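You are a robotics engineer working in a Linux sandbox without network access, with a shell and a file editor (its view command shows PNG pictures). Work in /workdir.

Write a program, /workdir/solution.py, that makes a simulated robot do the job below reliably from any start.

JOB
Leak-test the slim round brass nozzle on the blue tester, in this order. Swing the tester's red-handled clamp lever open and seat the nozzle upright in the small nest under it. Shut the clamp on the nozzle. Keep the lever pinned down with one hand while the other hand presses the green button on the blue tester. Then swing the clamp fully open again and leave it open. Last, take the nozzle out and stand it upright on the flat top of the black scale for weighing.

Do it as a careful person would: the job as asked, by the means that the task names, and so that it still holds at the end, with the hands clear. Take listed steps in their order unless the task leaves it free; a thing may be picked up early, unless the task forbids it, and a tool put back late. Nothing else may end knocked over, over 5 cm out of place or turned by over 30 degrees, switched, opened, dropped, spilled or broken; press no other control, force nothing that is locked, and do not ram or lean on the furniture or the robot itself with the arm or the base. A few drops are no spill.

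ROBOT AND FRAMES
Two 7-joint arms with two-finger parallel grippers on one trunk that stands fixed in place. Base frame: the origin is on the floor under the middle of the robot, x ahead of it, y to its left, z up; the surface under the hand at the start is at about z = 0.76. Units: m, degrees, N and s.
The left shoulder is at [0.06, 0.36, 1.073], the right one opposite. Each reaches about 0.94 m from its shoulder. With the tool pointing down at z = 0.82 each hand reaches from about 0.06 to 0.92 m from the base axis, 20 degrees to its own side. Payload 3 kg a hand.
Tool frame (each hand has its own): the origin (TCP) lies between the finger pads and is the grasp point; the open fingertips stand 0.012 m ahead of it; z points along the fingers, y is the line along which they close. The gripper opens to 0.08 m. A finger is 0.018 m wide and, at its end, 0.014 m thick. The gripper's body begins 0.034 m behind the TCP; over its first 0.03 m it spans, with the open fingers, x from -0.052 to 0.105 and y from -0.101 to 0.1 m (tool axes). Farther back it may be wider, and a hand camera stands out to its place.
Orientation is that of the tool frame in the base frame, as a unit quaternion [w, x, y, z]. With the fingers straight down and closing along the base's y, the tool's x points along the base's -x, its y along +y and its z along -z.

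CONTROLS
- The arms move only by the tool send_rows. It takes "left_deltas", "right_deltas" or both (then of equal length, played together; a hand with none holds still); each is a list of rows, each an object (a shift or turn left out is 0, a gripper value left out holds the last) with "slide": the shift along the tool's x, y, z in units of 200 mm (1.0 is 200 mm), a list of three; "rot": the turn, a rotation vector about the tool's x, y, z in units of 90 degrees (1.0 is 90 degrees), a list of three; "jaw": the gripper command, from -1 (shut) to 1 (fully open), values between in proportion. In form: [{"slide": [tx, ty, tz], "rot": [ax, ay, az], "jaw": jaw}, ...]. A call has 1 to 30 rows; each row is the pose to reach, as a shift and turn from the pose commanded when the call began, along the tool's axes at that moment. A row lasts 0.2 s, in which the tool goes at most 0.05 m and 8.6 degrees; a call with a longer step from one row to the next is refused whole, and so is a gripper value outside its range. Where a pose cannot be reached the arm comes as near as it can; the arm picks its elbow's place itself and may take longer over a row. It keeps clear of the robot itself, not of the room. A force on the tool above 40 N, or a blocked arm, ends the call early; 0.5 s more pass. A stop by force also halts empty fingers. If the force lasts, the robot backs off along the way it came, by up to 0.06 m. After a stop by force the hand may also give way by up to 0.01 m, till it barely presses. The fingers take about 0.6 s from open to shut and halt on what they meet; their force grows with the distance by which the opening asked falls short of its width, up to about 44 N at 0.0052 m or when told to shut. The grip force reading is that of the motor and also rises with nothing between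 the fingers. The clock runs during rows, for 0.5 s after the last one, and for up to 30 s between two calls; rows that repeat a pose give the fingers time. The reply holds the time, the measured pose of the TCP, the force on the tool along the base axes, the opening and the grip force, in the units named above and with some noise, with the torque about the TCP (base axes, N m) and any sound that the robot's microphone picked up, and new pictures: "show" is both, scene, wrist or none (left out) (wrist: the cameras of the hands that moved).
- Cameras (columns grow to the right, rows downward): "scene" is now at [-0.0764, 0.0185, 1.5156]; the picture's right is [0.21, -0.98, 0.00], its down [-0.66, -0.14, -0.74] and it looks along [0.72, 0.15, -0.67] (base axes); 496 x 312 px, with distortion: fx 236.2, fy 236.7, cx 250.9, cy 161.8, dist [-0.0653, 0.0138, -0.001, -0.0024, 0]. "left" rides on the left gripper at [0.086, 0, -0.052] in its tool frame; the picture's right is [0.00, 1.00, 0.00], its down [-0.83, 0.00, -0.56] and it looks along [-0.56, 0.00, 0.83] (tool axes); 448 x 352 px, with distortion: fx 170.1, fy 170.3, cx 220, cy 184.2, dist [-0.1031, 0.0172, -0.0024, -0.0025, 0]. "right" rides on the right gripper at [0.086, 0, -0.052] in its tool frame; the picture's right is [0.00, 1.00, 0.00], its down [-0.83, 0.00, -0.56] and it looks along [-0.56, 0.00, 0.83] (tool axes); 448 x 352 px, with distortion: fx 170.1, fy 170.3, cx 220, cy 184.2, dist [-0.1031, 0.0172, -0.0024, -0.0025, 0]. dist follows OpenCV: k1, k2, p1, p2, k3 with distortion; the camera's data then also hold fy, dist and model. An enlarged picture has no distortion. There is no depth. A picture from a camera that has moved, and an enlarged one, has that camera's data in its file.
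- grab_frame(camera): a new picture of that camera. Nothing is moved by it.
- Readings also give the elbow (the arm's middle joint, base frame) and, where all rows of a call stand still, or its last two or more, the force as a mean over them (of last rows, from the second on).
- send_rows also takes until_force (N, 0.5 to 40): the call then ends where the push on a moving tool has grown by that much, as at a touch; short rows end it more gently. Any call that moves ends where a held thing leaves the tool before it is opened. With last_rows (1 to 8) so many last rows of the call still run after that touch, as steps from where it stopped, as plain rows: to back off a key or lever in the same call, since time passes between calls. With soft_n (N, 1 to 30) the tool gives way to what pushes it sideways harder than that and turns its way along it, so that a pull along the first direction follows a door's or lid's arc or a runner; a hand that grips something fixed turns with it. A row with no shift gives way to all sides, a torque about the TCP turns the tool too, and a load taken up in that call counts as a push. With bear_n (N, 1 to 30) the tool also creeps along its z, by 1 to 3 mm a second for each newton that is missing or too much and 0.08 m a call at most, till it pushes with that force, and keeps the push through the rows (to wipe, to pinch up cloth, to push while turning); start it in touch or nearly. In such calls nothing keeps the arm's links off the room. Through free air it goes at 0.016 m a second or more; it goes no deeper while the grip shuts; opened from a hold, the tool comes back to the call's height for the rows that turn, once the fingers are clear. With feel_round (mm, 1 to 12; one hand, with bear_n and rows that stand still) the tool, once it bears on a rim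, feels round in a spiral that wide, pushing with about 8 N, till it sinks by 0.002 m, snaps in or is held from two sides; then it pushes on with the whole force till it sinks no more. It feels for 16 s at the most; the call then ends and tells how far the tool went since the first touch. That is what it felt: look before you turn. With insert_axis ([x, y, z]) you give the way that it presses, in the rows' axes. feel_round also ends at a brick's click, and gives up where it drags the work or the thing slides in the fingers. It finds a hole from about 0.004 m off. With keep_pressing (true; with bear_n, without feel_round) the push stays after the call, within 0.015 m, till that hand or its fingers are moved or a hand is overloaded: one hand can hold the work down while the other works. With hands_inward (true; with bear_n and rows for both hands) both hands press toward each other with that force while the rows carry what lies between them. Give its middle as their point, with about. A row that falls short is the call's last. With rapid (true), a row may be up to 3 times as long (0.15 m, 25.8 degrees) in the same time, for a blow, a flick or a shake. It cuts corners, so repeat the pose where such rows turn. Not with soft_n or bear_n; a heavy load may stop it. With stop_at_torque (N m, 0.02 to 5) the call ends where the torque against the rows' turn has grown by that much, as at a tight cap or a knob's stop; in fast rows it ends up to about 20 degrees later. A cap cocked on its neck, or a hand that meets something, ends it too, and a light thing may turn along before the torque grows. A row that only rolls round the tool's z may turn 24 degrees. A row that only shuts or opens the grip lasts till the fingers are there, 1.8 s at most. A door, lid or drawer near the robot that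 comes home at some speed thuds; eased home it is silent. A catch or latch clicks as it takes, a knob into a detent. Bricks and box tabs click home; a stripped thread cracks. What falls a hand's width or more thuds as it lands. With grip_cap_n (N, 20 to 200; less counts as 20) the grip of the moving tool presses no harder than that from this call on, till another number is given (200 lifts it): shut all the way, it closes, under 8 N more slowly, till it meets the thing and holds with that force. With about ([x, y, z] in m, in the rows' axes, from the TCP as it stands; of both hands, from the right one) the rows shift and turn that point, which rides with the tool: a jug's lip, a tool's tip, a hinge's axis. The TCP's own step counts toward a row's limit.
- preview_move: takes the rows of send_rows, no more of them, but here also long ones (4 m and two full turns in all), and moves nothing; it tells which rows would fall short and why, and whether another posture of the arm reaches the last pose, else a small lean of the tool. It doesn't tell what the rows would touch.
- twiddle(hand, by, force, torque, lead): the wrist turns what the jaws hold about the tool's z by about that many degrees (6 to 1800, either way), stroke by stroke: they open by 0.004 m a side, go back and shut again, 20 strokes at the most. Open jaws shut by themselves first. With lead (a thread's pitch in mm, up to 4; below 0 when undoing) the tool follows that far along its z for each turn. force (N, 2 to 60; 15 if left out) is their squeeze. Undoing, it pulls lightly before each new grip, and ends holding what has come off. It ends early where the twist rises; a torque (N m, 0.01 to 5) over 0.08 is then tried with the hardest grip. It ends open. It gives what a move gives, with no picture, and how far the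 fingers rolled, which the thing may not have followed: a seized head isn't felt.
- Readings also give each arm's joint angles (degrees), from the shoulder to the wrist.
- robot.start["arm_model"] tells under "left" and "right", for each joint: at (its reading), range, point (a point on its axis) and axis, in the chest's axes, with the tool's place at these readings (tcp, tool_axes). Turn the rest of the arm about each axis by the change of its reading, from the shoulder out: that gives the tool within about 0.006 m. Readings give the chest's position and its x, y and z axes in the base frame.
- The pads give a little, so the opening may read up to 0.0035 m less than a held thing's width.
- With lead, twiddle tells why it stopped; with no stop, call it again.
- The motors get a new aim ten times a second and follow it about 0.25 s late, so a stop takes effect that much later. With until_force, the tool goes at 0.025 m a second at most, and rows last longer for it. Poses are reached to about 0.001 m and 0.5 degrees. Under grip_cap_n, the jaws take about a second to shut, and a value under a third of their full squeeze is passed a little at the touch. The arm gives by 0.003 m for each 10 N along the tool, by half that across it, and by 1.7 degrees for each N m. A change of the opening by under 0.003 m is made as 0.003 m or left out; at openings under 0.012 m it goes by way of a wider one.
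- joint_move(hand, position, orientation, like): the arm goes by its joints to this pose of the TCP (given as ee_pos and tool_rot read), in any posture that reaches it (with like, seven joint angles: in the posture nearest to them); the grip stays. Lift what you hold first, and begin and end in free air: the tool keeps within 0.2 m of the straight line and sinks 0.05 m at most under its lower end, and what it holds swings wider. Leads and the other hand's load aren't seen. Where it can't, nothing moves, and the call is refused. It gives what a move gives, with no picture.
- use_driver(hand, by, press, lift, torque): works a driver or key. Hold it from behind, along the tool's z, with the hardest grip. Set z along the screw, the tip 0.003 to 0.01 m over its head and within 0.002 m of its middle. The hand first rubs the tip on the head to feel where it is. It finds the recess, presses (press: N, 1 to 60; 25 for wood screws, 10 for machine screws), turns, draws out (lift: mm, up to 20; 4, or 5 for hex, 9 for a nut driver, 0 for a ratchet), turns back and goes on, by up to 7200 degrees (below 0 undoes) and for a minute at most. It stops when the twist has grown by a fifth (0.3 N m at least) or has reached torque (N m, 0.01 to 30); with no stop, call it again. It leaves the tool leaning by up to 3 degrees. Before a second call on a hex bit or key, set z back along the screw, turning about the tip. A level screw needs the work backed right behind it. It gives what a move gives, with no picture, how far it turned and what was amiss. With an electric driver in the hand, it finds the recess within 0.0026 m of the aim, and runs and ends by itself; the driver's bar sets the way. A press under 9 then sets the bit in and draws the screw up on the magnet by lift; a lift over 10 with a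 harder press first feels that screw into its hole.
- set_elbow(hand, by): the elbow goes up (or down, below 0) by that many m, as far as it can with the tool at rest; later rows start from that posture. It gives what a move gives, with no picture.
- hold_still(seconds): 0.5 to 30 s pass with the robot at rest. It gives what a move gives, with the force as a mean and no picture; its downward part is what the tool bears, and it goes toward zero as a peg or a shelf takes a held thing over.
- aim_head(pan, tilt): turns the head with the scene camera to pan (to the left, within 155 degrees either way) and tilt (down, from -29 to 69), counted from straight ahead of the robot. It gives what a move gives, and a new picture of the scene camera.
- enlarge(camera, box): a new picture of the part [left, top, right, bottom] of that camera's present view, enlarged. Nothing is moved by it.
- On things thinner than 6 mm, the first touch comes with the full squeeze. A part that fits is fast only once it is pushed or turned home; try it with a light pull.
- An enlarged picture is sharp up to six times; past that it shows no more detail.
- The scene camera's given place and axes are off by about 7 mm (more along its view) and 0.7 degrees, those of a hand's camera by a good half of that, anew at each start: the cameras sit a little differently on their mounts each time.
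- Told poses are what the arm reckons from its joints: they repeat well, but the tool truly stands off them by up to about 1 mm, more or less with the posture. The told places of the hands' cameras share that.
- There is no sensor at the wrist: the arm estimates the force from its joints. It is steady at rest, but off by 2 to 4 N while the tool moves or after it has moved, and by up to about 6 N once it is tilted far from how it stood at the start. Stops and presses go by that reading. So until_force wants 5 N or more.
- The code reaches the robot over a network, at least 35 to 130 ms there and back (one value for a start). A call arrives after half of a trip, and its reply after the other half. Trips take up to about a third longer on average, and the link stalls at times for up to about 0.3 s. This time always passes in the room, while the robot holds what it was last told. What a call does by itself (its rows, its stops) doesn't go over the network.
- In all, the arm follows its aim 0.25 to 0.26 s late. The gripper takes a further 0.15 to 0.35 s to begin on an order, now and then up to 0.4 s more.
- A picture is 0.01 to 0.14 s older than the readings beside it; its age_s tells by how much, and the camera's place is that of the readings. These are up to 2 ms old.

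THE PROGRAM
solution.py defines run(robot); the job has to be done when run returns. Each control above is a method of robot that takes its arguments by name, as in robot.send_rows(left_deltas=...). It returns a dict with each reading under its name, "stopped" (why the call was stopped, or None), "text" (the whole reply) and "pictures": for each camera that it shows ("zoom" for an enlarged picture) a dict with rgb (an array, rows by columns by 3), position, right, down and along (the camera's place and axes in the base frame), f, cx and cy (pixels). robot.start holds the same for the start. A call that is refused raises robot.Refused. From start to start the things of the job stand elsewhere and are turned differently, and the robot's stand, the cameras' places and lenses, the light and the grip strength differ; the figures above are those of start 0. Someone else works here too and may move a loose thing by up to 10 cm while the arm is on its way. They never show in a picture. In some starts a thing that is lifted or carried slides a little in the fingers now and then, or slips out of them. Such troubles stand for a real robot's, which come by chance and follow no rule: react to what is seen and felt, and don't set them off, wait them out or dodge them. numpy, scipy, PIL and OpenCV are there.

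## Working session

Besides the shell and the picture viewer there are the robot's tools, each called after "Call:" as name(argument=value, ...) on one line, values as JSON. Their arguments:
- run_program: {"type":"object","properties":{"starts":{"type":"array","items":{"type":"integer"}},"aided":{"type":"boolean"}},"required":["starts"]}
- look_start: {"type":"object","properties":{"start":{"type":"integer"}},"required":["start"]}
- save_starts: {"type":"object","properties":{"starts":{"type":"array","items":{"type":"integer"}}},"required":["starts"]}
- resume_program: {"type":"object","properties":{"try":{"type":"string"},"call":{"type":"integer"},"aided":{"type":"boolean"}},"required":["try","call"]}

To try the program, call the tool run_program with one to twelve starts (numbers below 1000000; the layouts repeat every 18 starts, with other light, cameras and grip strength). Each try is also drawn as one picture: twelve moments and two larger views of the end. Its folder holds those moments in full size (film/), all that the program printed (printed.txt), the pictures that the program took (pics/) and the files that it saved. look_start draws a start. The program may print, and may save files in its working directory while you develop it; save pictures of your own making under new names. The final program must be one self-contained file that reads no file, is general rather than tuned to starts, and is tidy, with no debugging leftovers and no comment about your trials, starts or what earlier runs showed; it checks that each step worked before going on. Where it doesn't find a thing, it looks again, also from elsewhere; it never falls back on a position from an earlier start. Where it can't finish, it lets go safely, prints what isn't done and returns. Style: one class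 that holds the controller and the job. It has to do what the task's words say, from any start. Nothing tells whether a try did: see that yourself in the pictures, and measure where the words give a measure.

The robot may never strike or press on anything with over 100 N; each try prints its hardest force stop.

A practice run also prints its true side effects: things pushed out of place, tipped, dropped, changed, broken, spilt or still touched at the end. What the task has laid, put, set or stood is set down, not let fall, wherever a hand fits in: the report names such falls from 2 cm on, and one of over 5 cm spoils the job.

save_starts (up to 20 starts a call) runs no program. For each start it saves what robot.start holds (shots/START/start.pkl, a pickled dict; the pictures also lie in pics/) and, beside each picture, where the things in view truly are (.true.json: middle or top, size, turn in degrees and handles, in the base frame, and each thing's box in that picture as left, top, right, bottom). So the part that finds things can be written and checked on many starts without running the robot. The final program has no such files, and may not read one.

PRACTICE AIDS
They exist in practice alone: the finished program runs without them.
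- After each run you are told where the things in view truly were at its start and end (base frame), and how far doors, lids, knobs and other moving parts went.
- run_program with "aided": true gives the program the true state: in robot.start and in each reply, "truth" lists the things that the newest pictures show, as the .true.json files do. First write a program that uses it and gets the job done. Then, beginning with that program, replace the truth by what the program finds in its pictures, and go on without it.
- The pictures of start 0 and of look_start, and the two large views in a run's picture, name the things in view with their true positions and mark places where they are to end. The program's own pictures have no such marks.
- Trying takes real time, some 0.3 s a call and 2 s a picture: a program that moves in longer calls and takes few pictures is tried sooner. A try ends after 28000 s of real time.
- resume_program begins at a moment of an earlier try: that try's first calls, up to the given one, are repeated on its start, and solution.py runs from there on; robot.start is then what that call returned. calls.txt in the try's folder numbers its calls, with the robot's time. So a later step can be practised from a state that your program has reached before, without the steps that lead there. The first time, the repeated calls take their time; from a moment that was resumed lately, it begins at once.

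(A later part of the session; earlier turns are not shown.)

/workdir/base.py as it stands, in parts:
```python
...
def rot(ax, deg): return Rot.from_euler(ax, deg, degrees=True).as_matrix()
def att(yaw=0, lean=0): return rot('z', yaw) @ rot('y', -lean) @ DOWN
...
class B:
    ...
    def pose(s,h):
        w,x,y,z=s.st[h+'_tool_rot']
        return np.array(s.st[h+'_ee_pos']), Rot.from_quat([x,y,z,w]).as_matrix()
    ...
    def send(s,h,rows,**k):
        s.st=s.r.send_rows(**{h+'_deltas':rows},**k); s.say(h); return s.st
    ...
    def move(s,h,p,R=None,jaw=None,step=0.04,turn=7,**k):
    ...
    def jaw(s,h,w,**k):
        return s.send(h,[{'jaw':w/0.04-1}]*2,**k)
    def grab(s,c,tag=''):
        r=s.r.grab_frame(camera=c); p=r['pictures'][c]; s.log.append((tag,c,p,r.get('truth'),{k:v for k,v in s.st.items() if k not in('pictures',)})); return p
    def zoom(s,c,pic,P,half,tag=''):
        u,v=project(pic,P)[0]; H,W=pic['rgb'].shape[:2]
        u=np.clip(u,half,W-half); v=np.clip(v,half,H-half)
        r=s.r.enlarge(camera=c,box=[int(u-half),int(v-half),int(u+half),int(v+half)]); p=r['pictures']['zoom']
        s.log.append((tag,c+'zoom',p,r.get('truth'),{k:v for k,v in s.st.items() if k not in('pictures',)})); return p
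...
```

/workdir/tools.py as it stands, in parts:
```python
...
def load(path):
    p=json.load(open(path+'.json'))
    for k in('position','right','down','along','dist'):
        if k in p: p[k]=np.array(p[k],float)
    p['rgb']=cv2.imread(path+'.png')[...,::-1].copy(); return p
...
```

View /workdir/pics/a.png

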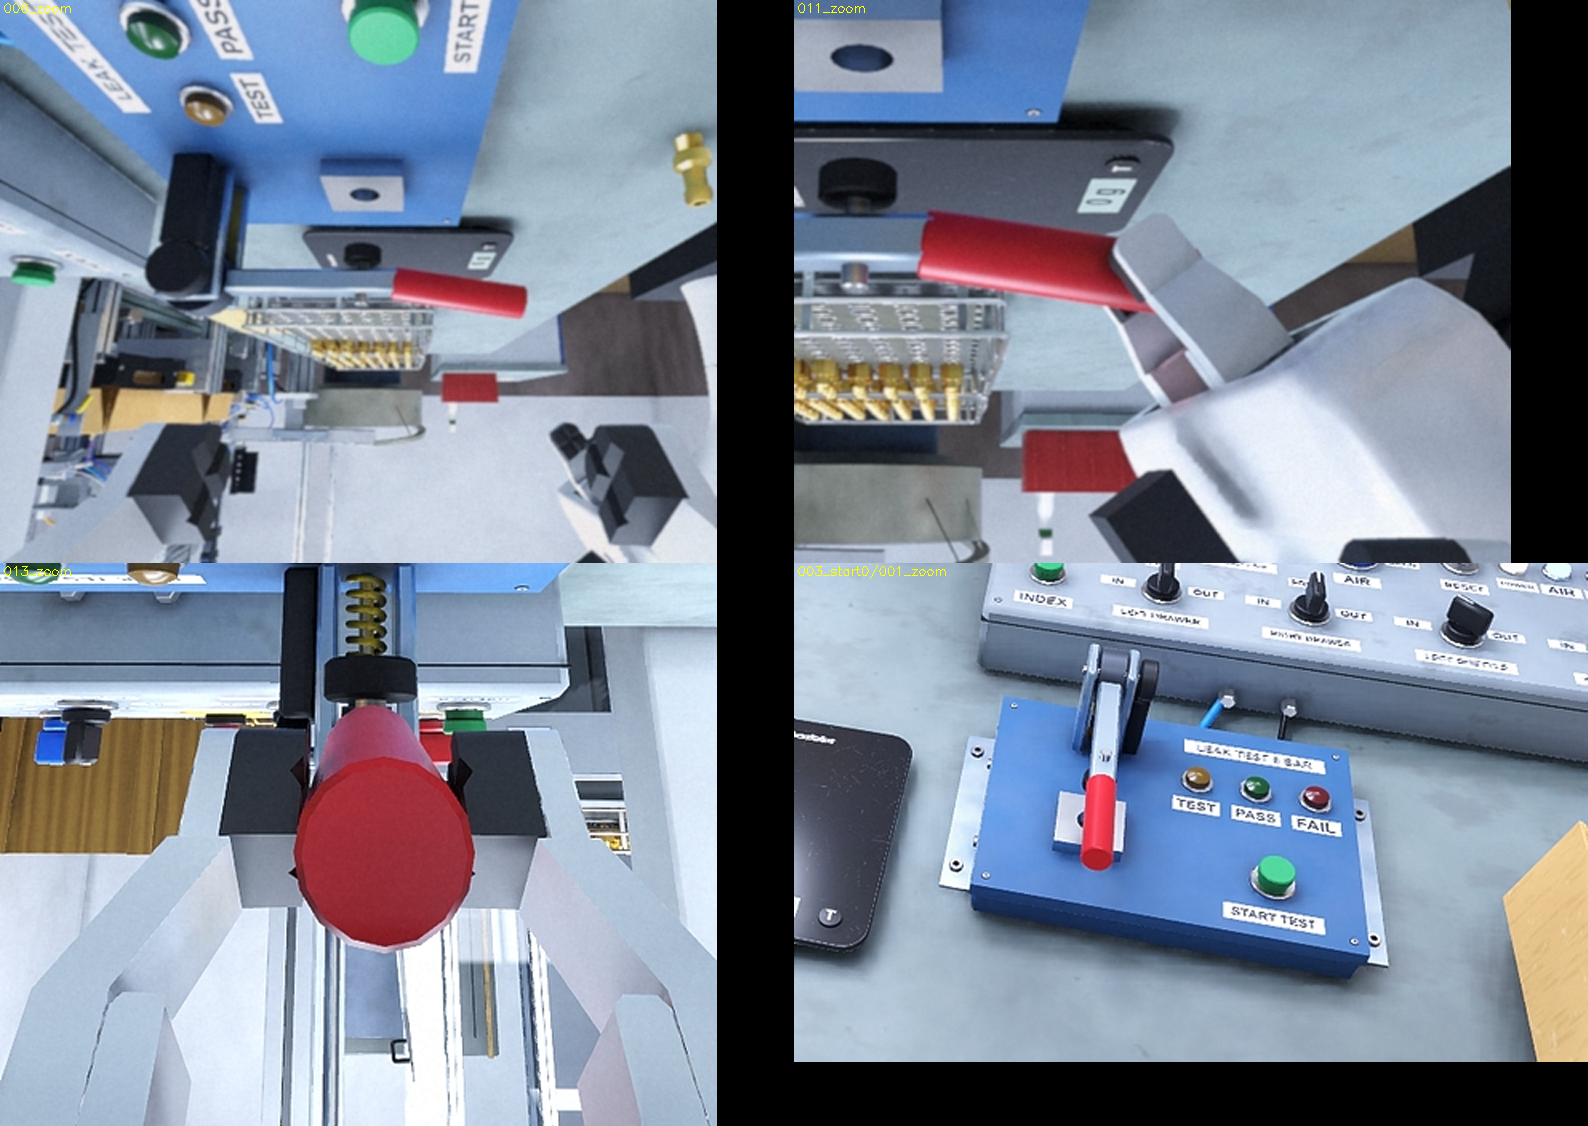

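```bash
cd /workdir; head -9 runs/005_start17/printed.txt | cut -c1-200; python3 -c "
import pickle
L=pickle.load(open('runs/005_start17/log.pkl','rb'))+pickle.load(open('runs/004_start17/log.pkl','rb'))+pickle.load(open('runs/003_start0/log.pkl','rb'))
T={}
for tag,c,p,tr,st in L:
    for t in tr or []: T.setdefault(t['name'],t)
for k,t in T.items(): print({a:b for a,b in t.items() if a!='box'})
"; sed -n 43,75p runs/004_start17/printed.txt | cut -c1-125,165-240
```

```text
   TRUE brass nozzle {'centre': [0.412, -0.096, 0.785], 'tilt': 0}
right t 3.5 [0.6052, -0.27, 0.9554] [ -0.1 -39.9  90.3] F [1.1, 0.1, 2.0] T [-0.15, -0.11, 0.17] op 0.0799 0.1 J [19.2, 13.0, -20.7, 123.5, 54.0, 60.0, -126.5] stop None {}
left t 6.0 [0.5028, -0.1004, 0.9634] [ -0.1 -34.9   0.4] F [0.0, 4.5, -1.1] T [-0.51, -0.11, -0.36] op 0.05 0.1 J [33.3, 17.4, 16.4, 118.3, -60.1, 35.3, 96.2] stop None {}
left t 7.8 [0.5496, -0.1003, 0.8771] [ -0.1 -35.2  -0.1] F [2.7, 4.2, -1.4] T [-0.51, 0.1, -0.26] op 0.05 0.0 J [34.4, 31.0, 11.0, 110.2, -70.7, 30.3, 103.1] stop None {}
left t 8.6 [0.5496, -0.0999, 0.8771] [ -0.  -35.2  -0.2] F [2.9, 4.1, -1.6] T [-0.49, 0.08, -0.25] op 0.05 0.1 J [34.4, 31.0, 11.0, 110.3, -70.8, 30.3, 103.1] stop None {}
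left t 10.2 [0.5493, -0.1, 0.8774] [ -0.  -34.9  -0.2] F [1.4, -0.7, -0.5] T [-0.36, -0.2, -0.18] op 0.0207 29.0 J [34.2, 30.9, 11.2, 110.3, -70.2, 30.3, 102.5] stop None {}
left t 11.5 [0.5493, -0.1, 0.8776] [  0.1 -34.8  -0.3] F [1.4, -1.4, -0.5] T [-0.38, -0.2, -0.14] op 0.0207 29.2 J [34.2, 30.9, 11.3, 110.3, -70.1, 30.3, 102.4] stop None {}
   TRUE leak tester clamp {'centre': [0.632, -0.1, 0.868], 'now': -0.0}
left t 12.6 [0.5491, -0.1003, 0.8778] [  0.  -34.7  -0.1] F [1.8, -2.1, -2.1] T [-0.38, -0.2, -0.15] op 0.0207 28.7 J [34.2, 30.9, 11.3, 110.3, -70.0, 30.4, 102.3] stop None {}
{'name': 'leak tester clamp', 'centre': [0.632, -0.1, 0.868], 'handles': [[0.57, -0.1, 0.874]], 'moves': 'turns', 'axis': [0.0, 1.0, 0.0], 'pivot': [0.735, -0.1, 0.867], 'now': -0.0, 'shut_open': [0.0, 100.0]}
{'name': 'brass nozzle', 'centre': [0.412, -0.096, 0.785], 'size': [0.022, 0.022, 0.05], 'yaw': -19.0, 'tilt': 0, 'foot_top_z': [0.76, 0.81]}
{'name': 'leak tester nest', 'top': [0.635, -0.1, 0.795], 'size': [0.02, 0.02], 'yaw': -90.0}
{'name': 'leak test start button', 'centre': [0.615, -0.235, 0.808], 'handles': [[0.615, -0.235, 0.812]], 'moves': 'slides', 'axis': [0.0, 0.0, -1.0], 'now': -0.0, 'shut_open': [0.0, 0.005]}
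{'name': 'parts scale pan', 'top': [0.625, 0.13, 0.778], 'size': [0.146, 0.14], 'yaw': -90.0}
{'name': 'full carton left flap', 'centre': [0.472, -0.407, 0.844], 'handles': [[0.472, -0.401, 0.815]], 'moves': 'turns', 'axis': [-1.0, 0.0, 0.0], 'pivot': [0.472, -0.416, 0.887], 'now': 258.0, 'shut_open': [0.0, 240.0]}
{'name': 'parts scale tare button', 'centre': [0.521, 0.075, 0.779], 'handles': [[0.521, 0.075, 0.781]], 'moves': 'slides', 'axis': [0.0, 0.0, -1.0], 'now': -0.0, 'shut_open': [0.0, 0.002]}
{'name': 'full carton back flap', 'centre': [0.646, -0.508, 0.84], 'handles': [[0.651, -0.508, 0.811]], 'moves': 'turns', 'axis': [0.0, 1.0, 0.0], 'pivot': [0.639, -0.508, 0.883], 'now': 260.0, 'shut_open': [0.0, 240.0]}
{'name': 'right drawer selector', 'centre': [0.89, -0.265, 0.853], 'handles': [[0.89, -0.265, 0.859]], 'moves': 'turns', 'axis': [0.0, 0.0, 1.0], 'pivot': [0.89, -0.265, 0.835], 'now': 0.0, 'shut_open': [-50.0, 50.0]}
{'name': 'full carton', 'centre': [0.472, -0.508, 0.822], 'size': [0.18, 0.33, 0.125], 'yaw': -90.0, 'tilt': 0, 'foot_top_z': [0.76, 0.885]}
{'name': 'parts scale', 'centre': [0.607, 0.13, 0.769], 'size': [0.17, 0.22, 0.018], 'yaw': -90.0, 'tilt': 0, 'foot_top_z': [0.76, 0.778]}
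{'name': 'cardboard divider', 'centre': [0.472, -0.508, 0.792], 'size': [0.17, 0.32, 0.058], 'yaw': -90.0, 'tilt': 0, 'foot_top_z': [0.763, 0.821]}
{'name': 'left shuttle selector', 'centre': [0.89, -0.39, 0.853], 'handles': [[0.89, -0.39, 0.859]], 'moves': 'turns', 'axis': [0.0, 0.0, 1.0], 'pivot': [0.89, -0.39, 0.835], 'now': 50.0, 'shut_open': [-50.0, 50.0]}
{'name': 'left drawer selector', 'centre': [0.89, -0.14, 0.853], 'handles': [[0.89, -0.14, 0.859]], 'moves': 'turns', 'axis': [0.0, 0.0, 1.0], 'pivot': [0.89, -0.14, 0.835], 'now': 0.0, 'shut_open': [-50.0, 50.0]}
{'name': 'full carton right flap', 'centre': [0.472, -0.609, 0.844], 'handles': [[0.472, -0.615, 0.815]], 'moves': 'turns', 'axis': [1.0, 0.0, 0.0], 'pivot': [0.472, -0.6, 0.887], 'now': 258.0, 'shut_open': [0.0, 240.0]}
{'name': 'index table button', 'centre': [0.892, -0.04, 0.848], 'handles': [[0.892, -0.04, 0.852]], 'moves': 'slides', 'axis': [0.0, 0.0, -1.0], 'now': -0.0, 'shut_open': [0.0, 0.005]}
{'name': 'upper bench drawer', 'centre': [0.477, -0.295, 0.594], 'handles': [[0.27, -0.295, 0.618]], 'moves': 'slides', 'axis': [-1.0, 0.0, 0.0], 'now': 0.0, 'shut_open': [0.0, 0.39]}
{'name': 'brass fitting', 'centre': [0.401, -0.474, 0.788], 'size': [0.03, 0.026, 0.05], 'yaw': -43.0, 'tilt': 0, 'foot_top_z': [0.763, 0.813]}
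{'name': 'main switch', 'centre': [0.985, -0.05, 0.852], 'handles': [[0.985, -0.05, 0.859]], 'moves': 'turns', 'axis': [0.0, 0.0, 1.0], 'pivot': [0.985, -0.05, 0.835], 'now': -90.0, 'shut_open': [-90.0, 0.0]}
{'name': 'emergency stop button', 'centre': [0.992, -0.2, 0.87], 'handles': [[0.992, -0.2, 0.873]], 'moves': 'slides', 'axis': [0.0, 0.0, -1.0], 'now': 0.0, 'shut_open': [0.0, 0.008]}
{'name': 'full carton front flap', 'centre': [0.248, -0.458, 0.84], 'handles': [[0.243, -0.458, 0.811]], 'moves': 'turns', 'axis': [0.0, -1.0, 0.0], 'pivot': [0.255, -0.458, 0.883], 'now': 260.0, 'shut_open': [0.0, 240.0]}
left t 41.0 [0.7013, -0.0994, 1.1135] [ -0.1 -49.8   0.3] F [-0.3, 4.1, -1.8] T [-0.62, -0.06, -0.45] op 0.0496 0.0 J [35.2, p None {}
left t 42.6 [0.7784, -0.1006, 1.0513] [ -0.3 -50.1   0.4] F [-0.4, 3.8, -1.0] T [-0.43, -0.05, -0.37] op 0.0496 0.0 J [31.4, p None {}
left t 43.4 [0.7783, -0.0998, 1.0495] [  0.4 -50.1  -0.6] F [0.7, 3.6, -1.5] T [-0.44, -0.1, -0.37] op 0.0496 0.0 J [31.3, 43None {}
left t 45.8 [0.7782, -0.0998, 1.0493] [  0.2 -50.2  -0.5] F [0.8, 3.3, -1.8] T [-0.41, -0.12, -0.35] op 0.0 18.9 J [31.3, 43.one {}
left t 48.4 [0.6214, -0.1005, 1.0189] [ -0.2 -42.5   0.4] F [0.4, 3.0, -0.5] T [-0.35, -0.15, -0.25] op 0.0 18.4 J [36.4, 23.None {}
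   TRUE leak tester clamp {'centre': [0.632, -0.1, 0.868], 'now': -0.0}
left t 51.0 [0.5502, -0.0999, 0.9019] [  0.3 -36.4  -0.2] F [0.8, 2.5, -1.7] T [-0.32, -0.15, -0.2] op 0.0099 0.0 J [40.0, 27p stopped in row 9 (left hand): the force on the tool passed its limit at 40
   TRUE leak tester clamp {'centre': [0.632, -0.1, 0.868], 'now': -0.0}
left t 52.6 [0.5501, -0.1008, 0.9017] [ -0.6 -36.4   0.4] F [2.2, 3.2, -1.5] T [-0.47, -0.14, -0.25] op 0.0037 1.2 J [40.1, 2op stopped in row 1 (left hand): the force on the tool passed its limit at 4
   TRUE leak tester clamp {'centre': [0.632, -0.1, 0.868], 'now': -0.0}
left t 53.7 [0.5503, -0.1007, 0.9016] [ -0.6 -36.    0.4] F [-2.6, 4.8, -0.1] T [-0.45, -0.13, -0.21] op 0.0048 7.5 J [39.9, top stopped in row 1 (left hand): the force on the tool passed its limit at 
   TRUE leak tester clamp {'centre': [0.632, -0.1, 0.868], 'now': -0.0}
left t 54.9 [0.5513, -0.1004, 0.9017] [ -0.9 -36.4   0.8] F [-1.0, 6.3, 1.0] T [-0.35, -0.12, -0.05] op 0.0027 3.2 J [40.1, 2op stopped in row 1 (left hand): the force on the tool passed its limit at 4
   TRUE leak tester clamp {'centre': [0.632, -0.1, 0.868], 'now': -0.0}
left t 56.0 [0.5523, -0.1004, 0.9017] [ -1.  -36.1   0.9] F [-0.8, 4.6, 1.0] T [-0.49, -0.16, -0.14] op 0.002 0.7 J [39.9, 27p stopped in row 1 (left hand): the force on the tool passed its limit at 40
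   TRUE leak tester clamp {'centre': [0.632, -0.1, 0.868], 'now': -0.0}
every row is in reach
right t 59.6 [0.6156, -0.3053, 1.0122] [  0.1 -20.1  90.2] F [0.1, -0.7, 0.5] T [-0.09, -0.04, 0.14] op 0.0 22.9 J [14.0, 6.0p None {}
right t 62.0 [0.6148, -0.235, 0.8514] [  0. -20.  90.] F [0.3, -0.1, 1.4] T [-0.04, -0.05, 0.32] op 0.0 23.0 J [15.6, 23.2, -ne {}
right t 66.5 [0.615, -0.2383, 0.8221] [  0.  -20.   89.9] F [1.0, 0.3, 3.5] T [-0.02, -0.05, 0.21] op 0.0 22.8 J [14.1, 27.0,stopped in row 19 (right hand): the force on the tool changed by as much as 
   TRUE leak test start button {'centre': [0.615, -0.235, 0.804], 'now': 0.0045}
   TRUE parts scale tare button {'centre': [0.521, 0.075, 0.779], 'now': -0.0}
   TRUE index table button {'centre': [0.892, -0.04, 0.848], 'now': -0.0}
   TRUE leak tester clamp {'centre': [0.632, -0.1, 0.868], 'now': -0.0}
left t 68.7 [0.5516, -0.1002, 0.9018] [ -1.2 -36.1   1. ] F [0.4, 4.2, -1.5] T [-0.53, -0.16, -0.18] op 0.0017 0.0 J [39.9, 2op None {}
   TRUE leak test start button {'centre': [0.615, -0.235, 0.804], 'now': 0.0045}
   TRUE parts scale tare button {'centre': [0.521, 0.075, 0.779], 'now': -0.0}
   TRUE index table button {'centre': [0.892, -0.04, 0.848], 'now': -0.0}
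   TRUE leak tester clamp {'centre': [0.632, -0.1, 0.868], 'now': -0.0}
left t 70.9 [0.5516, -0.1003, 0.9018] [ -1.2 -36.1   1. ] F [0.3, 4.1, -1.5] T [-0.52, -0.17, -0.17] op 0.0017 0.0 J [39.9, 2op None {}
   TRUE leak test start button {'centre': [0.615, -0.235, 0.804], 'now': 0.0045}
   TRUE parts scale tare button {'centre': [0.521, 0.075, 0.779], 'now': -0.0}
   TRUE index table button {'centre': [0.892, -0.04, 0.848], 'now': -0.0}
```

```bash
cd /workdir; cat base.py > solution.py; cat >> solution.py <<'E'
def run(robot):
    b=B(robot)
    T=b.tr('nozzle')
    N=np.array(T['leak tester nest']['top']); P=N+[0.1,0,0.072]
    arm=np.array([-0.165,0,0.007])
    h='left'
    R=att(0,0); p=P+arm
    b.move(h,p+[0,0,0.08],R,jaw=0.05)
    b.move(h,p-[0,0,0.003],R,step=0.02)
    b.jaw(h,0)
    out=[]
    for i in range(14):
        b.send(h,[{'slide':[0,0,-0.0015/0.2]}]*4); T=b.tr(c=h)
        out.append((b.st[h+'_ee_pos'][2],b.st[h+'_force'][2],T['leak tester clamp']['now']))
        if b.st['stopped'] or b.st[h+'_force'][2]<-33: break
    b.st=robot.hold_still(seconds=8); T=b.tr(c=h)
    out.append((b.st[h+'_ee_pos'][2],b.st[h+'_force'][2],T['leak tester clamp']['now']))
    print(' '*2000)
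    print(b.st[h+'_grasp_force'],out)
E
```

```text
(no output)
```

Call:
run_program(starts=[0,1], aided=true)

```text
start 0: the program ran to its end; ended at 32 s after 30 calls; force stops 0; side effects: test clamp is still touched; picture: runs/006_start0/film.png
truly, at the start (base frame, m): leak tester clamp middle [0.582, -0.05, 0.868], turned to -0.0 degrees (shut 0.0, open 100.0); brass nozzle middle [0.396, -0.266, 0.785], turned 7.0 degrees; leak tester nest top [0.585, -0.05, 0.795], turned -90.0 degrees; leak test start button middle [0.565, -0.185, 0.808], slid to -0.0 (shut 0.0, open 0.005); parts scale pan top [0.579, 0.18, 0.778], turned -90.0 degrees; full carton left flap middle [0.422, -0.357, 0.844], turned to 258.0 degrees (shut 0.0, open 240.0); full carton back flap middle [0.596, -0.458, 0.84], turned to 260.0 degrees (shut 0.0, open 240.0)
truly, at the end (base frame, m): leak tester clamp middle [0.582, -0.05, 0.869], turned to 0.4 degrees (shut 0.0, open 100.0); brass nozzle middle [0.396, -0.266, 0.785], turned 7.0 degrees; leak tester nest top [0.585, -0.05, 0.795], turned -90.0 degrees; leak test start button middle [0.565, -0.185, 0.808], slid to -0.0 (shut 0.0, open 0.005); parts scale pan top [0.579, 0.18, 0.778], turned -90.0 degrees; parts scale tare button middle [0.475, 0.125, 0.779], slid to -0.0 (shut 0.0, open 0.002); parts scale middle [0.561, 0.18, 0.769], turned -90.0 degrees; full carton left flap middle [0.422, -0.357, 0.844], turned to 258.0 degrees (shut 0.0, open 240.0); left drawer selector middle [0.84, -0.09, 0.853], turned to 0.0 degrees (shut -50.0, open 50.0); index table button middle [0.842, 0.01, 0.848], slid to -0.0 (shut 0.0, open 0.005); brass fitting middle [0.529, -0.39, 0.788], turned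 -71.0 degrees; brass fitting middle [0.493, -0.39, 0.788], turned -48.0 degrees; upper bench drawer middle [0.427, -0.245, 0.594], slid to 0.0 (shut 0.0, open 0.39); brass fitting middle [0.564, -0.39, 0.788], turned -34.0 degrees; brass fitting middle [0.457, -0.39, 0.788], turned -85.0 degrees; right drawer selector middle [0.84, -0.215, 0.853], turned to 0.0 degrees (shut -50.0, open 50.0)
truly, parts that move: leak tester clamp turns from 0 (shut) to 100 (open) degrees: -0 at the start, -0 to 0.4 on the way, 0.4 at the end; leak test start button slides from 0 (shut) to 5 (open) mm: -0 at the start, -0 to -0 on the way, -0 at the end; full carton left flap turns from 0 (shut) to 240 (open) degrees: 258 at the start, 258 to 258 on the way, 258 at the end; full carton back flap turns from 0 (shut) to 240 (open) degrees: 260 at the start, 260 to 260 on the way, 260 at the end; parts scale tare button slides from 0 (shut) to 2 (open) mm: -0 at the start, -0 to -0 on the way, -0 at the end; left drawer selector turns from -50 (shut) to 50 (open) degrees: 0 at the start, 0 to 0 on the way, 0 at the end; index table button slides from 0 (shut) to 5 (open) mm: -0 at the start, -0 to -0 on the way, -0 at the end; right drawer selector turns from -50 (shut) to 50 (open) degrees: 0 at the start, 0 to 0 on the way, 0 at the end
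, 41.9, 47.7] stop None {}
left t 22.9 [0.5195, -0.0503, 0.8735] [ 0.3  0.9 -0.1] F [5.8, -9.6, -35.1] T [-0.36, -0.17, -0.08] op 0.0205 44.3 J [28.7, 27.6, 13.6, 112.0, -9.0, 42.3, 47.5] stop None {}
                                                                                                                                                                                                                                                                                                                                                                                                                                                                                                                                                                                                                                                                                                                                                                                                                                                                                                                                                                                                                                                                                                                                                                                                                                                                                                                                                                                                                                                                                                                                                                                                                                                                                                                                                                                                                                                                                                                                                                                                                                                                                
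44.0 [(0.8716, -3.1, -0.0), (0.8717, -5.2, -0.0), (0.8719, -9.6, -0.0), (0.872, -9.5, -0.0), (0.8721, -15.0, -0.0), (0.8721, -16.4, -0.0), (0.8722, -18.7, -0.0), (0.8723, -22.6, -0.0), (0.8724, -25.3, -0.0), (0.8724, -28.8, -0.0), (0.8724, -30.8, -0.0), (0.8735, -35.1, 0.3), (0.8739, -34.4, 0.4)]

start 1: the program ran to its end; ended at 35 s after 34 calls; force stops 0; side effects: test clamp is still touched; picture: runs/006_start1/film.png
truly, at the start (base frame, m): leak tester clamp middle [0.532, 0.0, 0.868], turned to -0.0 degrees (shut 0.0, open 100.0); brass nozzle middle [0.353, -0.222, 0.785], turned -124.0 degrees; leak tester nest top [0.535, 0.0, 0.795], turned -90.0 degrees; leak test start button middle [0.515, -0.135, 0.808], slid to -0.0 (shut 0.0, open 0.005); parts scale pan top [0.471, 0.23, 0.778], turned -90.0 degrees; left shuttle selector middle [0.79, -0.29, 0.853], turned to 50.0 degrees (shut -50.0, open 50.0); full carton back flap middle [0.546, -0.408, 0.84], turned to 260.0 degrees (shut 0.0, open 240.0); right drawer selector middle [0.79, -0.165, 0.853], turned to 0.0 degrees (shut -50.0, open 50.0); right shuttle selector middle [0.79, -0.415, 0.853], turned to -50.0 degrees (shut -50.0, open 50.0); brass fitting middle [0.514, -0.34, 0.788], turned -34.0 degrees; full carton left flap middle [0.372, -0.307, 0.844], turned to 258.0 degrees (shut 0.0, open 240.0); brass fitting middle [0.514, -0.374, 0.788], turned -61.0 degrees; brass fitting middle [0.479, -0.34, 0.788], turned -71.0 degrees; air supply valve middle [0.885, -0.21, 0.852], turned to -90.0 degrees (shut -90.0, open 0.0); brass fitting middle [0.514, -0.408, 0.788], turned -88.0 degrees; brass fitting middle [0.479, -0.374, 0.788], turned -38.0 degrees
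truly, at the end (base frame, m): leak tester clamp middle [0.532, 0.0, 0.871], turned to 1.5 degrees (shut 0.0, open 100.0); brass nozzle middle [0.353, -0.222, 0.785], turned -124.0 degrees; leak tester nest top [0.535, 0.0, 0.795], turned -90.0 degrees; leak test start button middle [0.515, -0.135, 0.808], slid to -0.0 (shut 0.0, open 0.005); parts scale pan top [0.471, 0.23, 0.778], turned -90.0 degrees; parts scale tare button middle [0.367, 0.175, 0.779], slid to -0.0 (shut 0.0, open 0.002); parts scale middle [0.453, 0.23, 0.769], turned -90.0 degrees; left drawer selector middle [0.79, -0.04, 0.853], turned to 0.0 degrees (shut -50.0, open 50.0); full carton left flap middle [0.372, -0.307, 0.844], turned to 258.0 degrees (shut 0.0, open 240.0); index table button middle [0.792, 0.06, 0.848], slid to -0.0 (shut 0.0, open 0.005); brass fitting middle [0.479, -0.34, 0.788], turned -71.0 degrees; brass fitting middle [0.443, -0.34, 0.788], turned -48.0 degrees; brass fitting middle [0.514, -0.34, 0.788], turned -34.0 degrees; upper bench drawer middle [0.377, -0.195, 0.594], slid to 0.0 (shut 0.0, open 0.39); left shuttle selector middle [0.79, -0.29, 0.853], turned to 50.0 degrees (shut -50.0, open 50.0); brass fitting middle [0.407, -0.34, 0.788], turned -85.0 degrees
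truly, parts that move: leak tester clamp turns from 0 (shut) to 100 (open) degrees: -0 at the start, -0 to 1.5 on the way, 1.5 at the end; leak test start button slides from 0 (shut) to 5 (open) mm: -0 at the start, -0 to -0 on the way, -0 at the end; left shuttle selector turns from -50 (shut) to 50 (open) degrees: 50 at the start, 50 to 50 on the way, 50 at the end; full carton back flap turns from 0 (shut) to 240 (open) degrees: 260 at the start, 260 to 260 on the way, 260 at the end; right drawer selector turns from -50 (shut) to 50 (open) degrees: 0 at the start, 0 to 0 on the way, 0 at the end; right shuttle selector turns from -50 (shut) to 50 (open) degrees: -50 at the start, -50 to -50 on the way, -50 at the end; full carton left flap turns from 0 (shut) to 240 (open) degrees: 258 at the start, 258 to 258 on the way, 258 at the end; air supply valve turns from -90 (shut) to 0 (open) degrees: -90 at the start, -90 to -90 on the way, -90 at the end
701, -0.0002, 0.8764] [ 0.3  0.8 -0.1] F [12.9, -14.7, -31.4] T [0.07, 0.25, -0.14] op 0.0209 42.3 J [23.1, 17.8, 17.9, 127.7, -8.7, 36.3, 47.1] stop None {}
                                                                                                                                                                                                                                                                                                                                                                                                                                                                                                                                                                                                                                                                                                                                                                                                                                                                                                                                                                                                                                                                                                                                                                                                                                                                                                                       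                                                                                                                                                                                                                                                                                                                                                                                                                                                                                                                                                                                                                                                                                                                                                         
42.3 [(0.8712, 3.2, -0.0), (0.8714, -3.1, -0.0), (0.8715, -3.2, -0.0), (0.8716, -6.1, -0.0), (0.8721, -11.8, -0.0), (0.8722, -13.6, -0.0), (0.8723, -17.7, -0.0), (0.8724, -21.2, -0.0), (0.8724, -23.7, -0.0), (0.8725, -25.8, -0.0), (0.8726, -28.9, 0.1), (0.8737, -30.2, 0.5), (0.8752, -30.8, 0.9), (0.8764, -31.4, 1.4), (0.8768, -30.6, 1.5)]
```

```bash
cd /workdir; cat base.py > solution.py; cat >> solution.py <<'E'
def run(robot):
    b=B(robot)
    T=b.tr('nozzle')
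    N=np.array(T['leak tester nest']['top']); P=N+[0.1,0,0.072]
    arm=np.array([-0.192,0,0.009])
    h='left'
    R=att(0,35); p=P+arm
    b.move(h,p-0.08*R[:,2]+[0,0,0.02],R,jaw=0.05)
    b.move(h,p,R,step=0.02); b.move(h,p,R)
    b.st=robot.hold_still(seconds=0.5); F0=np.array(b.st[h+'_force']); T0=np.array(b.st[h+'_torque'])
    b.jaw(h,0)
    b.say=lambda h:None
    def step(d):
        p,_=b.pose(h); r=p-P; r[1]=0; rad=np.linalg.norm(r); r/=rad; t=np.cross([0,1,0],r)
        F=np.array(b.st[h+'_force'])-F0
        side=F-t*(F@t)
        mv=(rot('y',np.degrees(d/rad))@r-r)*rad+side*0.00012
        b.send(h,[{'slide':(R.T@mv*k/0.2).tolist()} for k in(.33,.67,1,1,1)]); T=b.tr(c=h)
        F=np.array(b.st[h+'_force'])-F0
        a=T['leak tester clamp']['now']
        print('a %.1f r %.4f Ft %.1f Fr %.1f Fy %.1f Ty %.2f tq %.2f'%(a,rad,F@t,F@r,F[1],b.st[h+'_torque'][1]-T0[1],F@t*rad),b.st[h+'_opening'],(b.st['stopped'] or '')[30:80],[l for l in b.st['text'].split('\n') if 'sound' in l or 'heard' in l])
        return a
    a=0
    for i in range(70):
        a=step(0.003 if a<6 or a>94 else 0.006 if a<14 else 0.018)
        if a>99.5 or b.st[h+'_opening']<0.015: break
    if a>90:
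      for i in range(50):
        a=step(-0.004 if a<7 or a>96 else -0.018)
        if a<0.1 or b.st[h+'_opening']<0.015: break
    print(b.st[h+'_grasp_force'])
E
```

```text
(no output)
```

Call:
run_program(starts=[1], aided=true)

```text
start 1: the program ran to its end; ended at 99 s after 116 calls; force stops 1, the hardest at 40 N; side effects: test clamp is still touched; picture: runs/007_start1/film.png
truly, at the start (base frame, m): leak tester clamp middle [0.532, 0.0, 0.868], turned to -0.0 degrees (shut 0.0, open 100.0); brass nozzle middle [0.353, -0.222, 0.785], turned -124.0 degrees; leak tester nest top [0.535, 0.0, 0.795], turned -90.0 degrees; leak test start button middle [0.515, -0.135, 0.808], slid to -0.0 (shut 0.0, open 0.005); parts scale pan top [0.471, 0.23, 0.778], turned -90.0 degrees; left shuttle selector middle [0.79, -0.29, 0.853], turned to 50.0 degrees (shut -50.0, open 50.0); full carton back flap middle [0.546, -0.408, 0.84], turned to 260.0 degrees (shut 0.0, open 240.0); right drawer selector middle [0.79, -0.165, 0.853], turned to 0.0 degrees (shut -50.0, open 50.0); right shuttle selector middle [0.79, -0.415, 0.853], turned to -50.0 degrees (shut -50.0, open 50.0); brass fitting middle [0.514, -0.34, 0.788], turned -34.0 degrees; full carton left flap middle [0.372, -0.307, 0.844], turned to 258.0 degrees (shut 0.0, open 240.0); brass fitting middle [0.514, -0.374, 0.788], turned -61.0 degrees; brass fitting middle [0.479, -0.34, 0.788], turned -71.0 degrees; air supply valve middle [0.885, -0.21, 0.852], turned to -90.0 degrees (shut -90.0, open 0.0); brass fitting middle [0.514, -0.408, 0.788], turned -88.0 degrees; brass fitting middle [0.479, -0.374, 0.788], turned -38.0 degrees
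truly, at the end (base frame, m): leak tester clamp middle [0.532, 0.0, 0.868], turned to -0.0 degrees (shut 0.0, open 100.0); brass nozzle middle [0.353, -0.222, 0.785], turned -124.0 degrees; leak tester nest top [0.535, 0.0, 0.795], turned -90.0 degrees; leak test start button middle [0.515, -0.135, 0.808], slid to -0.0 (shut 0.0, open 0.005); parts scale pan top [0.471, 0.23, 0.778], turned -90.0 degrees; parts scale middle [0.453, 0.23, 0.769], turned -90.0 degrees; full carton left flap middle [0.372, -0.307, 0.844], turned to 258.0 degrees (shut 0.0, open 240.0); left drawer selector middle [0.79, -0.04, 0.853], turned to 0.0 degrees (shut -50.0, open 50.0); upper bench drawer middle [0.377, -0.195, 0.594], slid to 0.0 (shut 0.0, open 0.39); brass fitting middle [0.443, -0.34, 0.788], turned -48.0 degrees; brass fitting middle [0.479, -0.34, 0.788], turned -71.0 degrees; brass fitting middle [0.407, -0.34, 0.788], turned -85.0 degrees; index table button middle [0.792, 0.06, 0.848], slid to -0.0 (shut 0.0, open 0.005); left shuttle selector middle [0.79, -0.29, 0.853], turned to 50.0 degrees (shut -50.0, open 50.0); brass fitting middle [0.514, -0.34, 0.788], turned -34.0 degrees; full carton back flap middle [0.546, -0.408, 0.84], turned to 260.0 degrees (shut 0.0, open 240.0)
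truly, parts that move: leak tester clamp turns from 0 (shut) to 100 (open) degrees: -0 at the start, -0 to 100 on the way, -0 at the end; leak test start button slides from 0 (shut) to 5 (open) mm: -0 at the start, -0 to -0 on the way, -0 at the end; left shuttle selector turns from -50 (shut) to 50 (open) degrees: 50 at the start, 50 to 50 on the way, 50 at the end; full carton back flap turns from 0 (shut) to 240 (open) degrees: 260 at the start, 260 to 260 on the way, 260 at the end; right drawer selector turns from -50 (shut) to 50 (open) degrees: 0 at the start, 0 to 0 on the way, 0 at the end; right shuttle selector turns from -50 (shut) to 50 (open) degrees: -50 at the start, -50 to -50 on the way, -50 at the end; full carton left flap turns from 0 (shut) to 240 (open) degrees: 258 at the start, 258 to 258 on the way, 258 at the end; air supply valve turns from -90 (shut) to 0 (open) degrees: -90 at the start, -90 to -90 on the way, -90 at the end
.8 Ty 0.32 tq -0.72 0.0209  []
a 52.6 r 0.1913 Ft -4.4 Fr 1.8 Fy 2.6 Ty 0.12 tq -0.84 0.0209  []
a 58.3 r 0.1910 Ft -3.1 Fr -0.6 Fy 0.2 Ty 0.23 tq -0.60 0.0209  []
a 63.5 r 0.1908 Ft -3.6 Fr -0.2 Fy 1.5 Ty 0.01 tq -0.69 0.0209  []
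a 69.0 r 0.1906 Ft -4.1 Fr -1.4 Fy 1.7 Ty -0.01 tq -0.79 0.0209  []
a 74.4 r 0.1904 Ft -1.4 Fr -0.5 Fy -0.2 Ty 0.15 tq -0.27 0.0209  []
a 80.0 r 0.1904 Ft -4.2 Fr -1.6 Fy 2.6 Ty -0.09 tq -0.79 0.0209  []
a 85.4 r 0.1899 Ft -1.2 Fr 1.2 Fy -0.5 Ty 0.08 tq -0.22 0.0209  []
a 90.8 r 0.1900 Ft -2.8 Fr -0.5 Fy 1.6 Ty 0.18 tq -0.54 0.0209  []
a 96.5 r 0.1898 Ft -2.8 Fr -3.3 Fy 2.5 Ty 0.26 tq -0.54 0.0209  []
a 97.3 r 0.1896 Ft -1.4 Fr -2.2 Fy -0.4 Ty 0.17 tq -0.26 0.0209  []
a 98.1 r 0.1893 Ft -2.4 Fr -2.8 Fy -0.8 Ty 0.08 tq -0.45 0.0209  []
a 99.0 r 0.1895 Ft -3.4 Fr -1.8 Fy -0.1 Ty 0.19 tq -0.65 0.0209  []
a 100.0 r 0.1894 Ft -1.6 Fr 1.1 Fy 0.2 Ty 0.16 tq -0.31 0.0209  []
a 99.1 r 0.1893 Ft 2.3 Fr 0.6 Fy 0.5 Ty -0.23 tq 0.44 0.0209  []
a 97.9 r 0.1892 Ft 3.3 Fr -0.7 Fy -1.5 Ty -0.64 tq 0.62 0.0209  []
a 96.8 r 0.1894 Ft 3.7 Fr -0.3 Fy 1.5 Ty -0.48 tq 0.70 0.0209  []
a 95.5 r 0.1893 Ft 3.5 Fr 1.7 Fy -1.3 Ty -0.36 tq 0.66 0.0209  []
a 90.1 r 0.1894 Ft 4.3 Fr 0.9 Fy 1.4 Ty -0.26 tq 0.82 0.0209  []
a 84.3 r 0.1897 Ft 3.0 Fr 2.8 Fy 0.8 Ty -0.28 tq 0.57 0.0209  []
a 78.8 r 0.1901 Ft 4.5 Fr -1.4 Fy -1.3 Ty -0.49 tq 0.86 0.0209  []
a 73.5 r 0.1901 Ft 3.7 Fr 2.8 Fy 0.4 Ty -0.06 tq 0.70 0.0209  []
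a 68.1 r 0.1904 Ft 2.9 Fr 1.4 Fy -1.3 Ty -0.48 tq 0.56 0.0209  []
a 62.7 r 0.1905 Ft 3.4 Fr -1.4 Fy 0.1 Ty -0.03 tq 0.65 0.0209  []
a 57.2 r 0.1906 Ft 1.5 Fr 3.3 Fy -0.8 Ty -0.42 tq 0.29 0.0209  []
a 51.7 r 0.1907 Ft 1.7 Fr 0.5 Fy 0.0 Ty -0.32 tq 0.32 0.0209  []
a 46.2 r 0.1909 Ft 3.3 Fr -0.8 Fy -1.5 Ty -0.33 tq 0.63 0.0209  []
a 40.8 r 0.1909 Ft 2.1 Fr -1.3 Fy -0.4 Ty -0.01 tq 0.41 0.0209  []
a 35.3 r 0.1913 Ft 1.5 Fr 1.7 Fy 0.3 Ty -0.32 tq 0.28 0.0209  []
a 29.8 r 0.1914 Ft 1.9 Fr -3.4 Fy -3.5 Ty -0.26 tq 0.36 0.0209  []
a 24.5 r 0.1915 Ft 2.9 Fr 2.0 Fy 1.5 Ty -0.21 tq 0.55 0.0209  []
a 19.0 r 0.1915 Ft 3.0 Fr -0.5 Fy -3.2 Ty -0.17 tq 0.57 0.0209  []
a 15.6 r 0.1914 Ft -0.2 Fr -1.3 Fy 0.0 Ty 0.02 tq -0.05 0.0209 the force on the tool passed its limit at 40 N (th []
a 10.3 r 0.1915 Ft 2.3 Fr 1.3 Fy 1.8 Ty -0.36 tq 0.44 0.0209  []
a 2.0 r 0.1914 Ft -23.3 Fr -5.4 Fy -7.1 Ty -0.14 tq -4.45 0.0209  []
a 0.8 r 0.1916 Ft -23.6 Fr 0.4 Fy -1.9 Ty -0.16 tq -4.53 0.0209  []
a -0.0 r 0.1917 Ft -19.9 Fr 1.5 Fy -1.0 Ty 0.29 tq -3.81 0.0209  ['heard: click']
42.1
```

```bash
cd /workdir; cat runs/007*/printed.txt | head -75
```

```text
   TRUE brass nozzle {'centre': [0.353, -0.222, 0.785], 'tilt': 0}
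left t 2.9 [0.3966, 0.0003, 0.9616] [  0.2 -35.2   0.2] F [3.2, 0.8, 3.0] T [-0.07, 0.21, 0.01] op 0.05 0.1 J [-8.7, -8.2, 57.8, 146.9, -55.9, 23.9, 99.8] stop None {}
left t 5.3 [0.4431, -0.0005, 0.876] [ -0.3 -35.1   0.1] F [1.3, -0.3, 3.8] T [-0.07, 0.17, -0.09] op 0.05 0.2 J [-67.5, -31.1, 113.7, 144.7, -27.9, -0.3, 83.2] stop None {}
left t 6.0 [0.4431, -0.0011, 0.8756] [ -0.3 -35.    0.1] F [1.4, 0.1, 3.0] T [-0.07, 0.2, -0.02] op 0.05 0.0 J [-67.7, -31.1, 113.9, 144.6, -28.0, -0.4, 83.2] stop None {}
left t 9.2 [0.4434, -0.0002, 0.8758] [  0.2 -35.   -0.2] F [3.9, 0.7, 1.3] T [-0.35, -0.05, 0.15] op 0.0209 41.8 J [-67.6, -30.9, 113.8, 144.6, -28.0, 0.1, 83.0] stop None {}
a -0.0 r 0.1918 Ft -11.3 Fr 1.1 Fy -0.3 Ty -0.15 tq -2.16 0.0209  []
a -0.0 r 0.1918 Ft -19.4 Fr 1.6 Fy -2.0 Ty 0.16 tq -3.72 0.0209  []
a 0.0 r 0.1918 Ft -26.0 Fr -0.4 Fy -4.1 Ty -0.10 tq -4.99 0.0209  []
a 0.9 r 0.1918 Ft -29.6 Fr -0.1 Fy -1.7 Ty 0.21 tq -5.68 0.0209  []
a 1.7 r 0.1919 Ft -29.7 Fr -0.7 Fy -1.7 Ty 0.07 tq -5.70 0.0209  []
a 2.5 r 0.1916 Ft -30.2 Fr 1.8 Fy -1.7 Ty 0.05 tq -5.79 0.0209  []
a 3.6 r 0.1917 Ft -27.9 Fr -0.5 Fy 0.7 Ty 0.16 tq -5.34 0.0209  []
a 5.3 r 0.1917 Ft -20.1 Fr 0.6 Fy 0.4 Ty 0.32 tq -3.85 0.0209  []
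a 6.9 r 0.1918 Ft -12.3 Fr -0.3 Fy 3.0 Ty 0.35 tq -2.36 0.0209  []
a 9.6 r 0.1919 Ft -4.0 Fr -0.4 Fy 4.9 Ty 0.19 tq -0.77 0.0209  []
a 11.1 r 0.1916 Ft -2.1 Fr -2.2 Fy 1.4 Ty 0.03 tq -0.40 0.0209  []
a 12.7 r 0.1918 Ft -4.8 Fr -0.8 Fy 0.0 Ty 0.21 tq -0.93 0.0209  []
a 14.6 r 0.1916 Ft -3.0 Fr -1.3 Fy -0.2 Ty 0.29 tq -0.57 0.0209  []
a 20.1 r 0.1918 Ft -2.6 Fr -2.5 Fy -0.8 Ty 0.05 tq -0.49 0.0209  []
a 25.4 r 0.1916 Ft -3.7 Fr 1.9 Fy 0.9 Ty 0.25 tq -0.72 0.0209  []
a 31.0 r 0.1916 Ft -4.4 Fr -0.5 Fy 1.0 Ty 0.05 tq -0.84 0.0209  []
a 36.3 r 0.1914 Ft -4.0 Fr 0.4 Fy 3.8 Ty 0.10 tq -0.77 0.0209  []
a 41.9 r 0.1916 Ft -3.0 Fr -1.7 Fy -1.4 Ty 0.30 tq -0.58 0.0209  []
a 47.2 r 0.1914 Ft -3.8 Fr -2.9 Fy -2.8 Ty 0.32 tq -0.72 0.0209  []
a 52.6 r 0.1913 Ft -4.4 Fr 1.8 Fy 2.6 Ty 0.12 tq -0.84 0.0209  []
a 58.3 r 0.1910 Ft -3.1 Fr -0.6 Fy 0.2 Ty 0.23 tq -0.60 0.0209  []
a 63.5 r 0.1908 Ft -3.6 Fr -0.2 Fy 1.5 Ty 0.01 tq -0.69 0.0209  []
a 69.0 r 0.1906 Ft -4.1 Fr -1.4 Fy 1.7 Ty -0.01 tq -0.79 0.0209  []
a 74.4 r 0.1904 Ft -1.4 Fr -0.5 Fy -0.2 Ty 0.15 tq -0.27 0.0209  []
a 80.0 r 0.1904 Ft -4.2 Fr -1.6 Fy 2.6 Ty -0.09 tq -0.79 0.0209  []
a 85.4 r 0.1899 Ft -1.2 Fr 1.2 Fy -0.5 Ty 0.08 tq -0.22 0.0209  []
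a 90.8 r 0.1900 Ft -2.8 Fr -0.5 Fy 1.6 Ty 0.18 tq -0.54 0.0209  []
a 96.5 r 0.1898 Ft -2.8 Fr -3.3 Fy 2.5 Ty 0.26 tq -0.54 0.0209  []
a 97.3 r 0.1896 Ft -1.4 Fr -2.2 Fy -0.4 Ty 0.17 tq -0.26 0.0209  []
a 98.1 r 0.1893 Ft -2.4 Fr -2.8 Fy -0.8 Ty 0.08 tq -0.45 0.0209  []
a 99.0 r 0.1895 Ft -3.4 Fr -1.8 Fy -0.1 Ty 0.19 tq -0.65 0.0209  []
a 100.0 r 0.1894 Ft -1.6 Fr 1.1 Fy 0.2 Ty 0.16 tq -0.31 0.0209  []
a 99.1 r 0.1893 Ft 2.3 Fr 0.6 Fy 0.5 Ty -0.23 tq 0.44 0.0209  []
a 97.9 r 0.1892 Ft 3.3 Fr -0.7 Fy -1.5 Ty -0.64 tq 0.62 0.0209  []
a 96.8 r 0.1894 Ft 3.7 Fr -0.3 Fy 1.5 Ty -0.48 tq 0.70 0.0209  []
a 95.5 r 0.1893 Ft 3.5 Fr 1.7 Fy -1.3 Ty -0.36 tq 0.66 0.0209  []
a 90.1 r 0.1894 Ft 4.3 Fr 0.9 Fy 1.4 Ty -0.26 tq 0.82 0.0209  []
a 84.3 r 0.1897 Ft 3.0 Fr 2.8 Fy 0.8 Ty -0.28 tq 0.57 0.0209  []
a 78.8 r 0.1901 Ft 4.5 Fr -1.4 Fy -1.3 Ty -0.49 tq 0.86 0.0209  []
a 73.5 r 0.1901 Ft 3.7 Fr 2.8 Fy 0.4 Ty -0.06 tq 0.70 0.0209  []
a 68.1 r 0.1904 Ft 2.9 Fr 1.4 Fy -1.3 Ty -0.48 tq 0.56 0.0209  []
a 62.7 r 0.1905 Ft 3.4 Fr -1.4 Fy 0.1 Ty -0.03 tq 0.65 0.0209  []
a 57.2 r 0.1906 Ft 1.5 Fr 3.3 Fy -0.8 Ty -0.42 tq 0.29 0.0209  []
a 51.7 r 0.1907 Ft 1.7 Fr 0.5 Fy 0.0 Ty -0.32 tq 0.32 0.0209  []
a 46.2 r 0.1909 Ft 3.3 Fr -0.8 Fy -1.5 Ty -0.33 tq 0.63 0.0209  []
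a 40.8 r 0.1909 Ft 2.1 Fr -1.3 Fy -0.4 Ty -0.01 tq 0.41 0.0209  []
a 35.3 r 0.1913 Ft 1.5 Fr 1.7 Fy 0.3 Ty -0.32 tq 0.28 0.0209  []
a 29.8 r 0.1914 Ft 1.9 Fr -3.4 Fy -3.5 Ty -0.26 tq 0.36 0.0209  []
a 24.5 r 0.1915 Ft 2.9 Fr 2.0 Fy 1.5 Ty -0.21 tq 0.55 0.0209  []
a 19.0 r 0.1915 Ft 3.0 Fr -0.5 Fy -3.2 Ty -0.17 tq 0.57 0.0209  []
a 15.6 r 0.1914 Ft -0.2 Fr -1.3 Fy 0.0 Ty 0.02 tq -0.05 0.0209 the force on the tool passed its limit at 40 N (th []
a 10.3 r 0.1915 Ft 2.3 Fr 1.3 Fy 1.8 Ty -0.36 tq 0.44 0.0209  []
a 2.0 r 0.1914 Ft -23.3 Fr -5.4 Fy -7.1 Ty -0.14 tq -4.45 0.0209  []
a 0.8 r 0.1916 Ft -23.6 Fr 0.4 Fy -1.9 Ty -0.16 tq -4.53 0.0209  []
a -0.0 r 0.1917 Ft -19.9 Fr 1.5 Fy -1.0 Ty 0.29 tq -3.81 0.0209  ['heard: click']
42.1
```

```bash
cd /workdir; cat base.py > solution.py; cat >> solution.py <<'E'
def run(robot):
    b=B(robot)
    T=b.tr('nozzle')
    N=np.array(T['leak tester nest']['top']); P=N+[0.1,0,0.072]
    arm=np.array([-0.192,0,0.010])
    h='left'
    b.move('right',N+[-0.03,-0.20,0.16],att(90,40))
    R=att(0,0); p=P+arm
    b.move(h,p+[0,0,0.08],R,jaw=0.05)
    say=b.say; b.say=lambda h:None
    for d in(0,0.008,0.012,0.016,0.019,0.021):
        b.move(h,p-[0,0,d],R,step=0.02,jaw=0.035); b.move(h,p-[0,0,d],R); F0=np.array(b.st[h+'_force']); T0=np.array(b.st[h+'_torque'])
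        b.jaw(h,0); print(d,b.st[h+'_opening'],b.st[h+'_ee_pos'],b.st[h+'_force'])
        if d<0.021: b.jaw(h,0.035)
    pc=b.grab('left'); b.zoom('left',pc,p,80)
    pc=b.grab('right'); b.zoom('right',pc,p,50)
    def step(d):
        p,_=b.pose(h); r=p+[0,0,0.021]-P; r[1]=0; rad=np.linalg.norm(r); r/=rad; t=np.cross([0,1,0],r)
        F=np.array(b.st[h+'_force'])-F0
        side=F-t*(F@t)
        mv=(rot('y',np.degrees(d/rad))@r-r)*rad+side*0.00012
        b.send(h,[{'slide':(R.T@mv*k/0.2).tolist()} for k in(.33,.67,1,1,1)]); T=b.tr(c=h)
        F=np.array(b.st[h+'_force'])-F0
        a=T['leak tester clamp']['now']
        print('a %.1f z %.4f Ft %.1f Fr %.1f Fy %.1f Ty %.2f'%(a,b.pose(h)[0][2],F@t,F@r,F[1],b.st[h+'_torque'][1]-T0[1]),b.st[h+'_opening'],(b.st['stopped'] or '')[30:80],[l for l in b.st['text'].split('\n') if 'sound' in l or 'heard' in l])
        return a
    for i in range(16):
        a=step(0.003)
        if a>12 or b.st['stopped']: break
E
```

```text
(no output)
```

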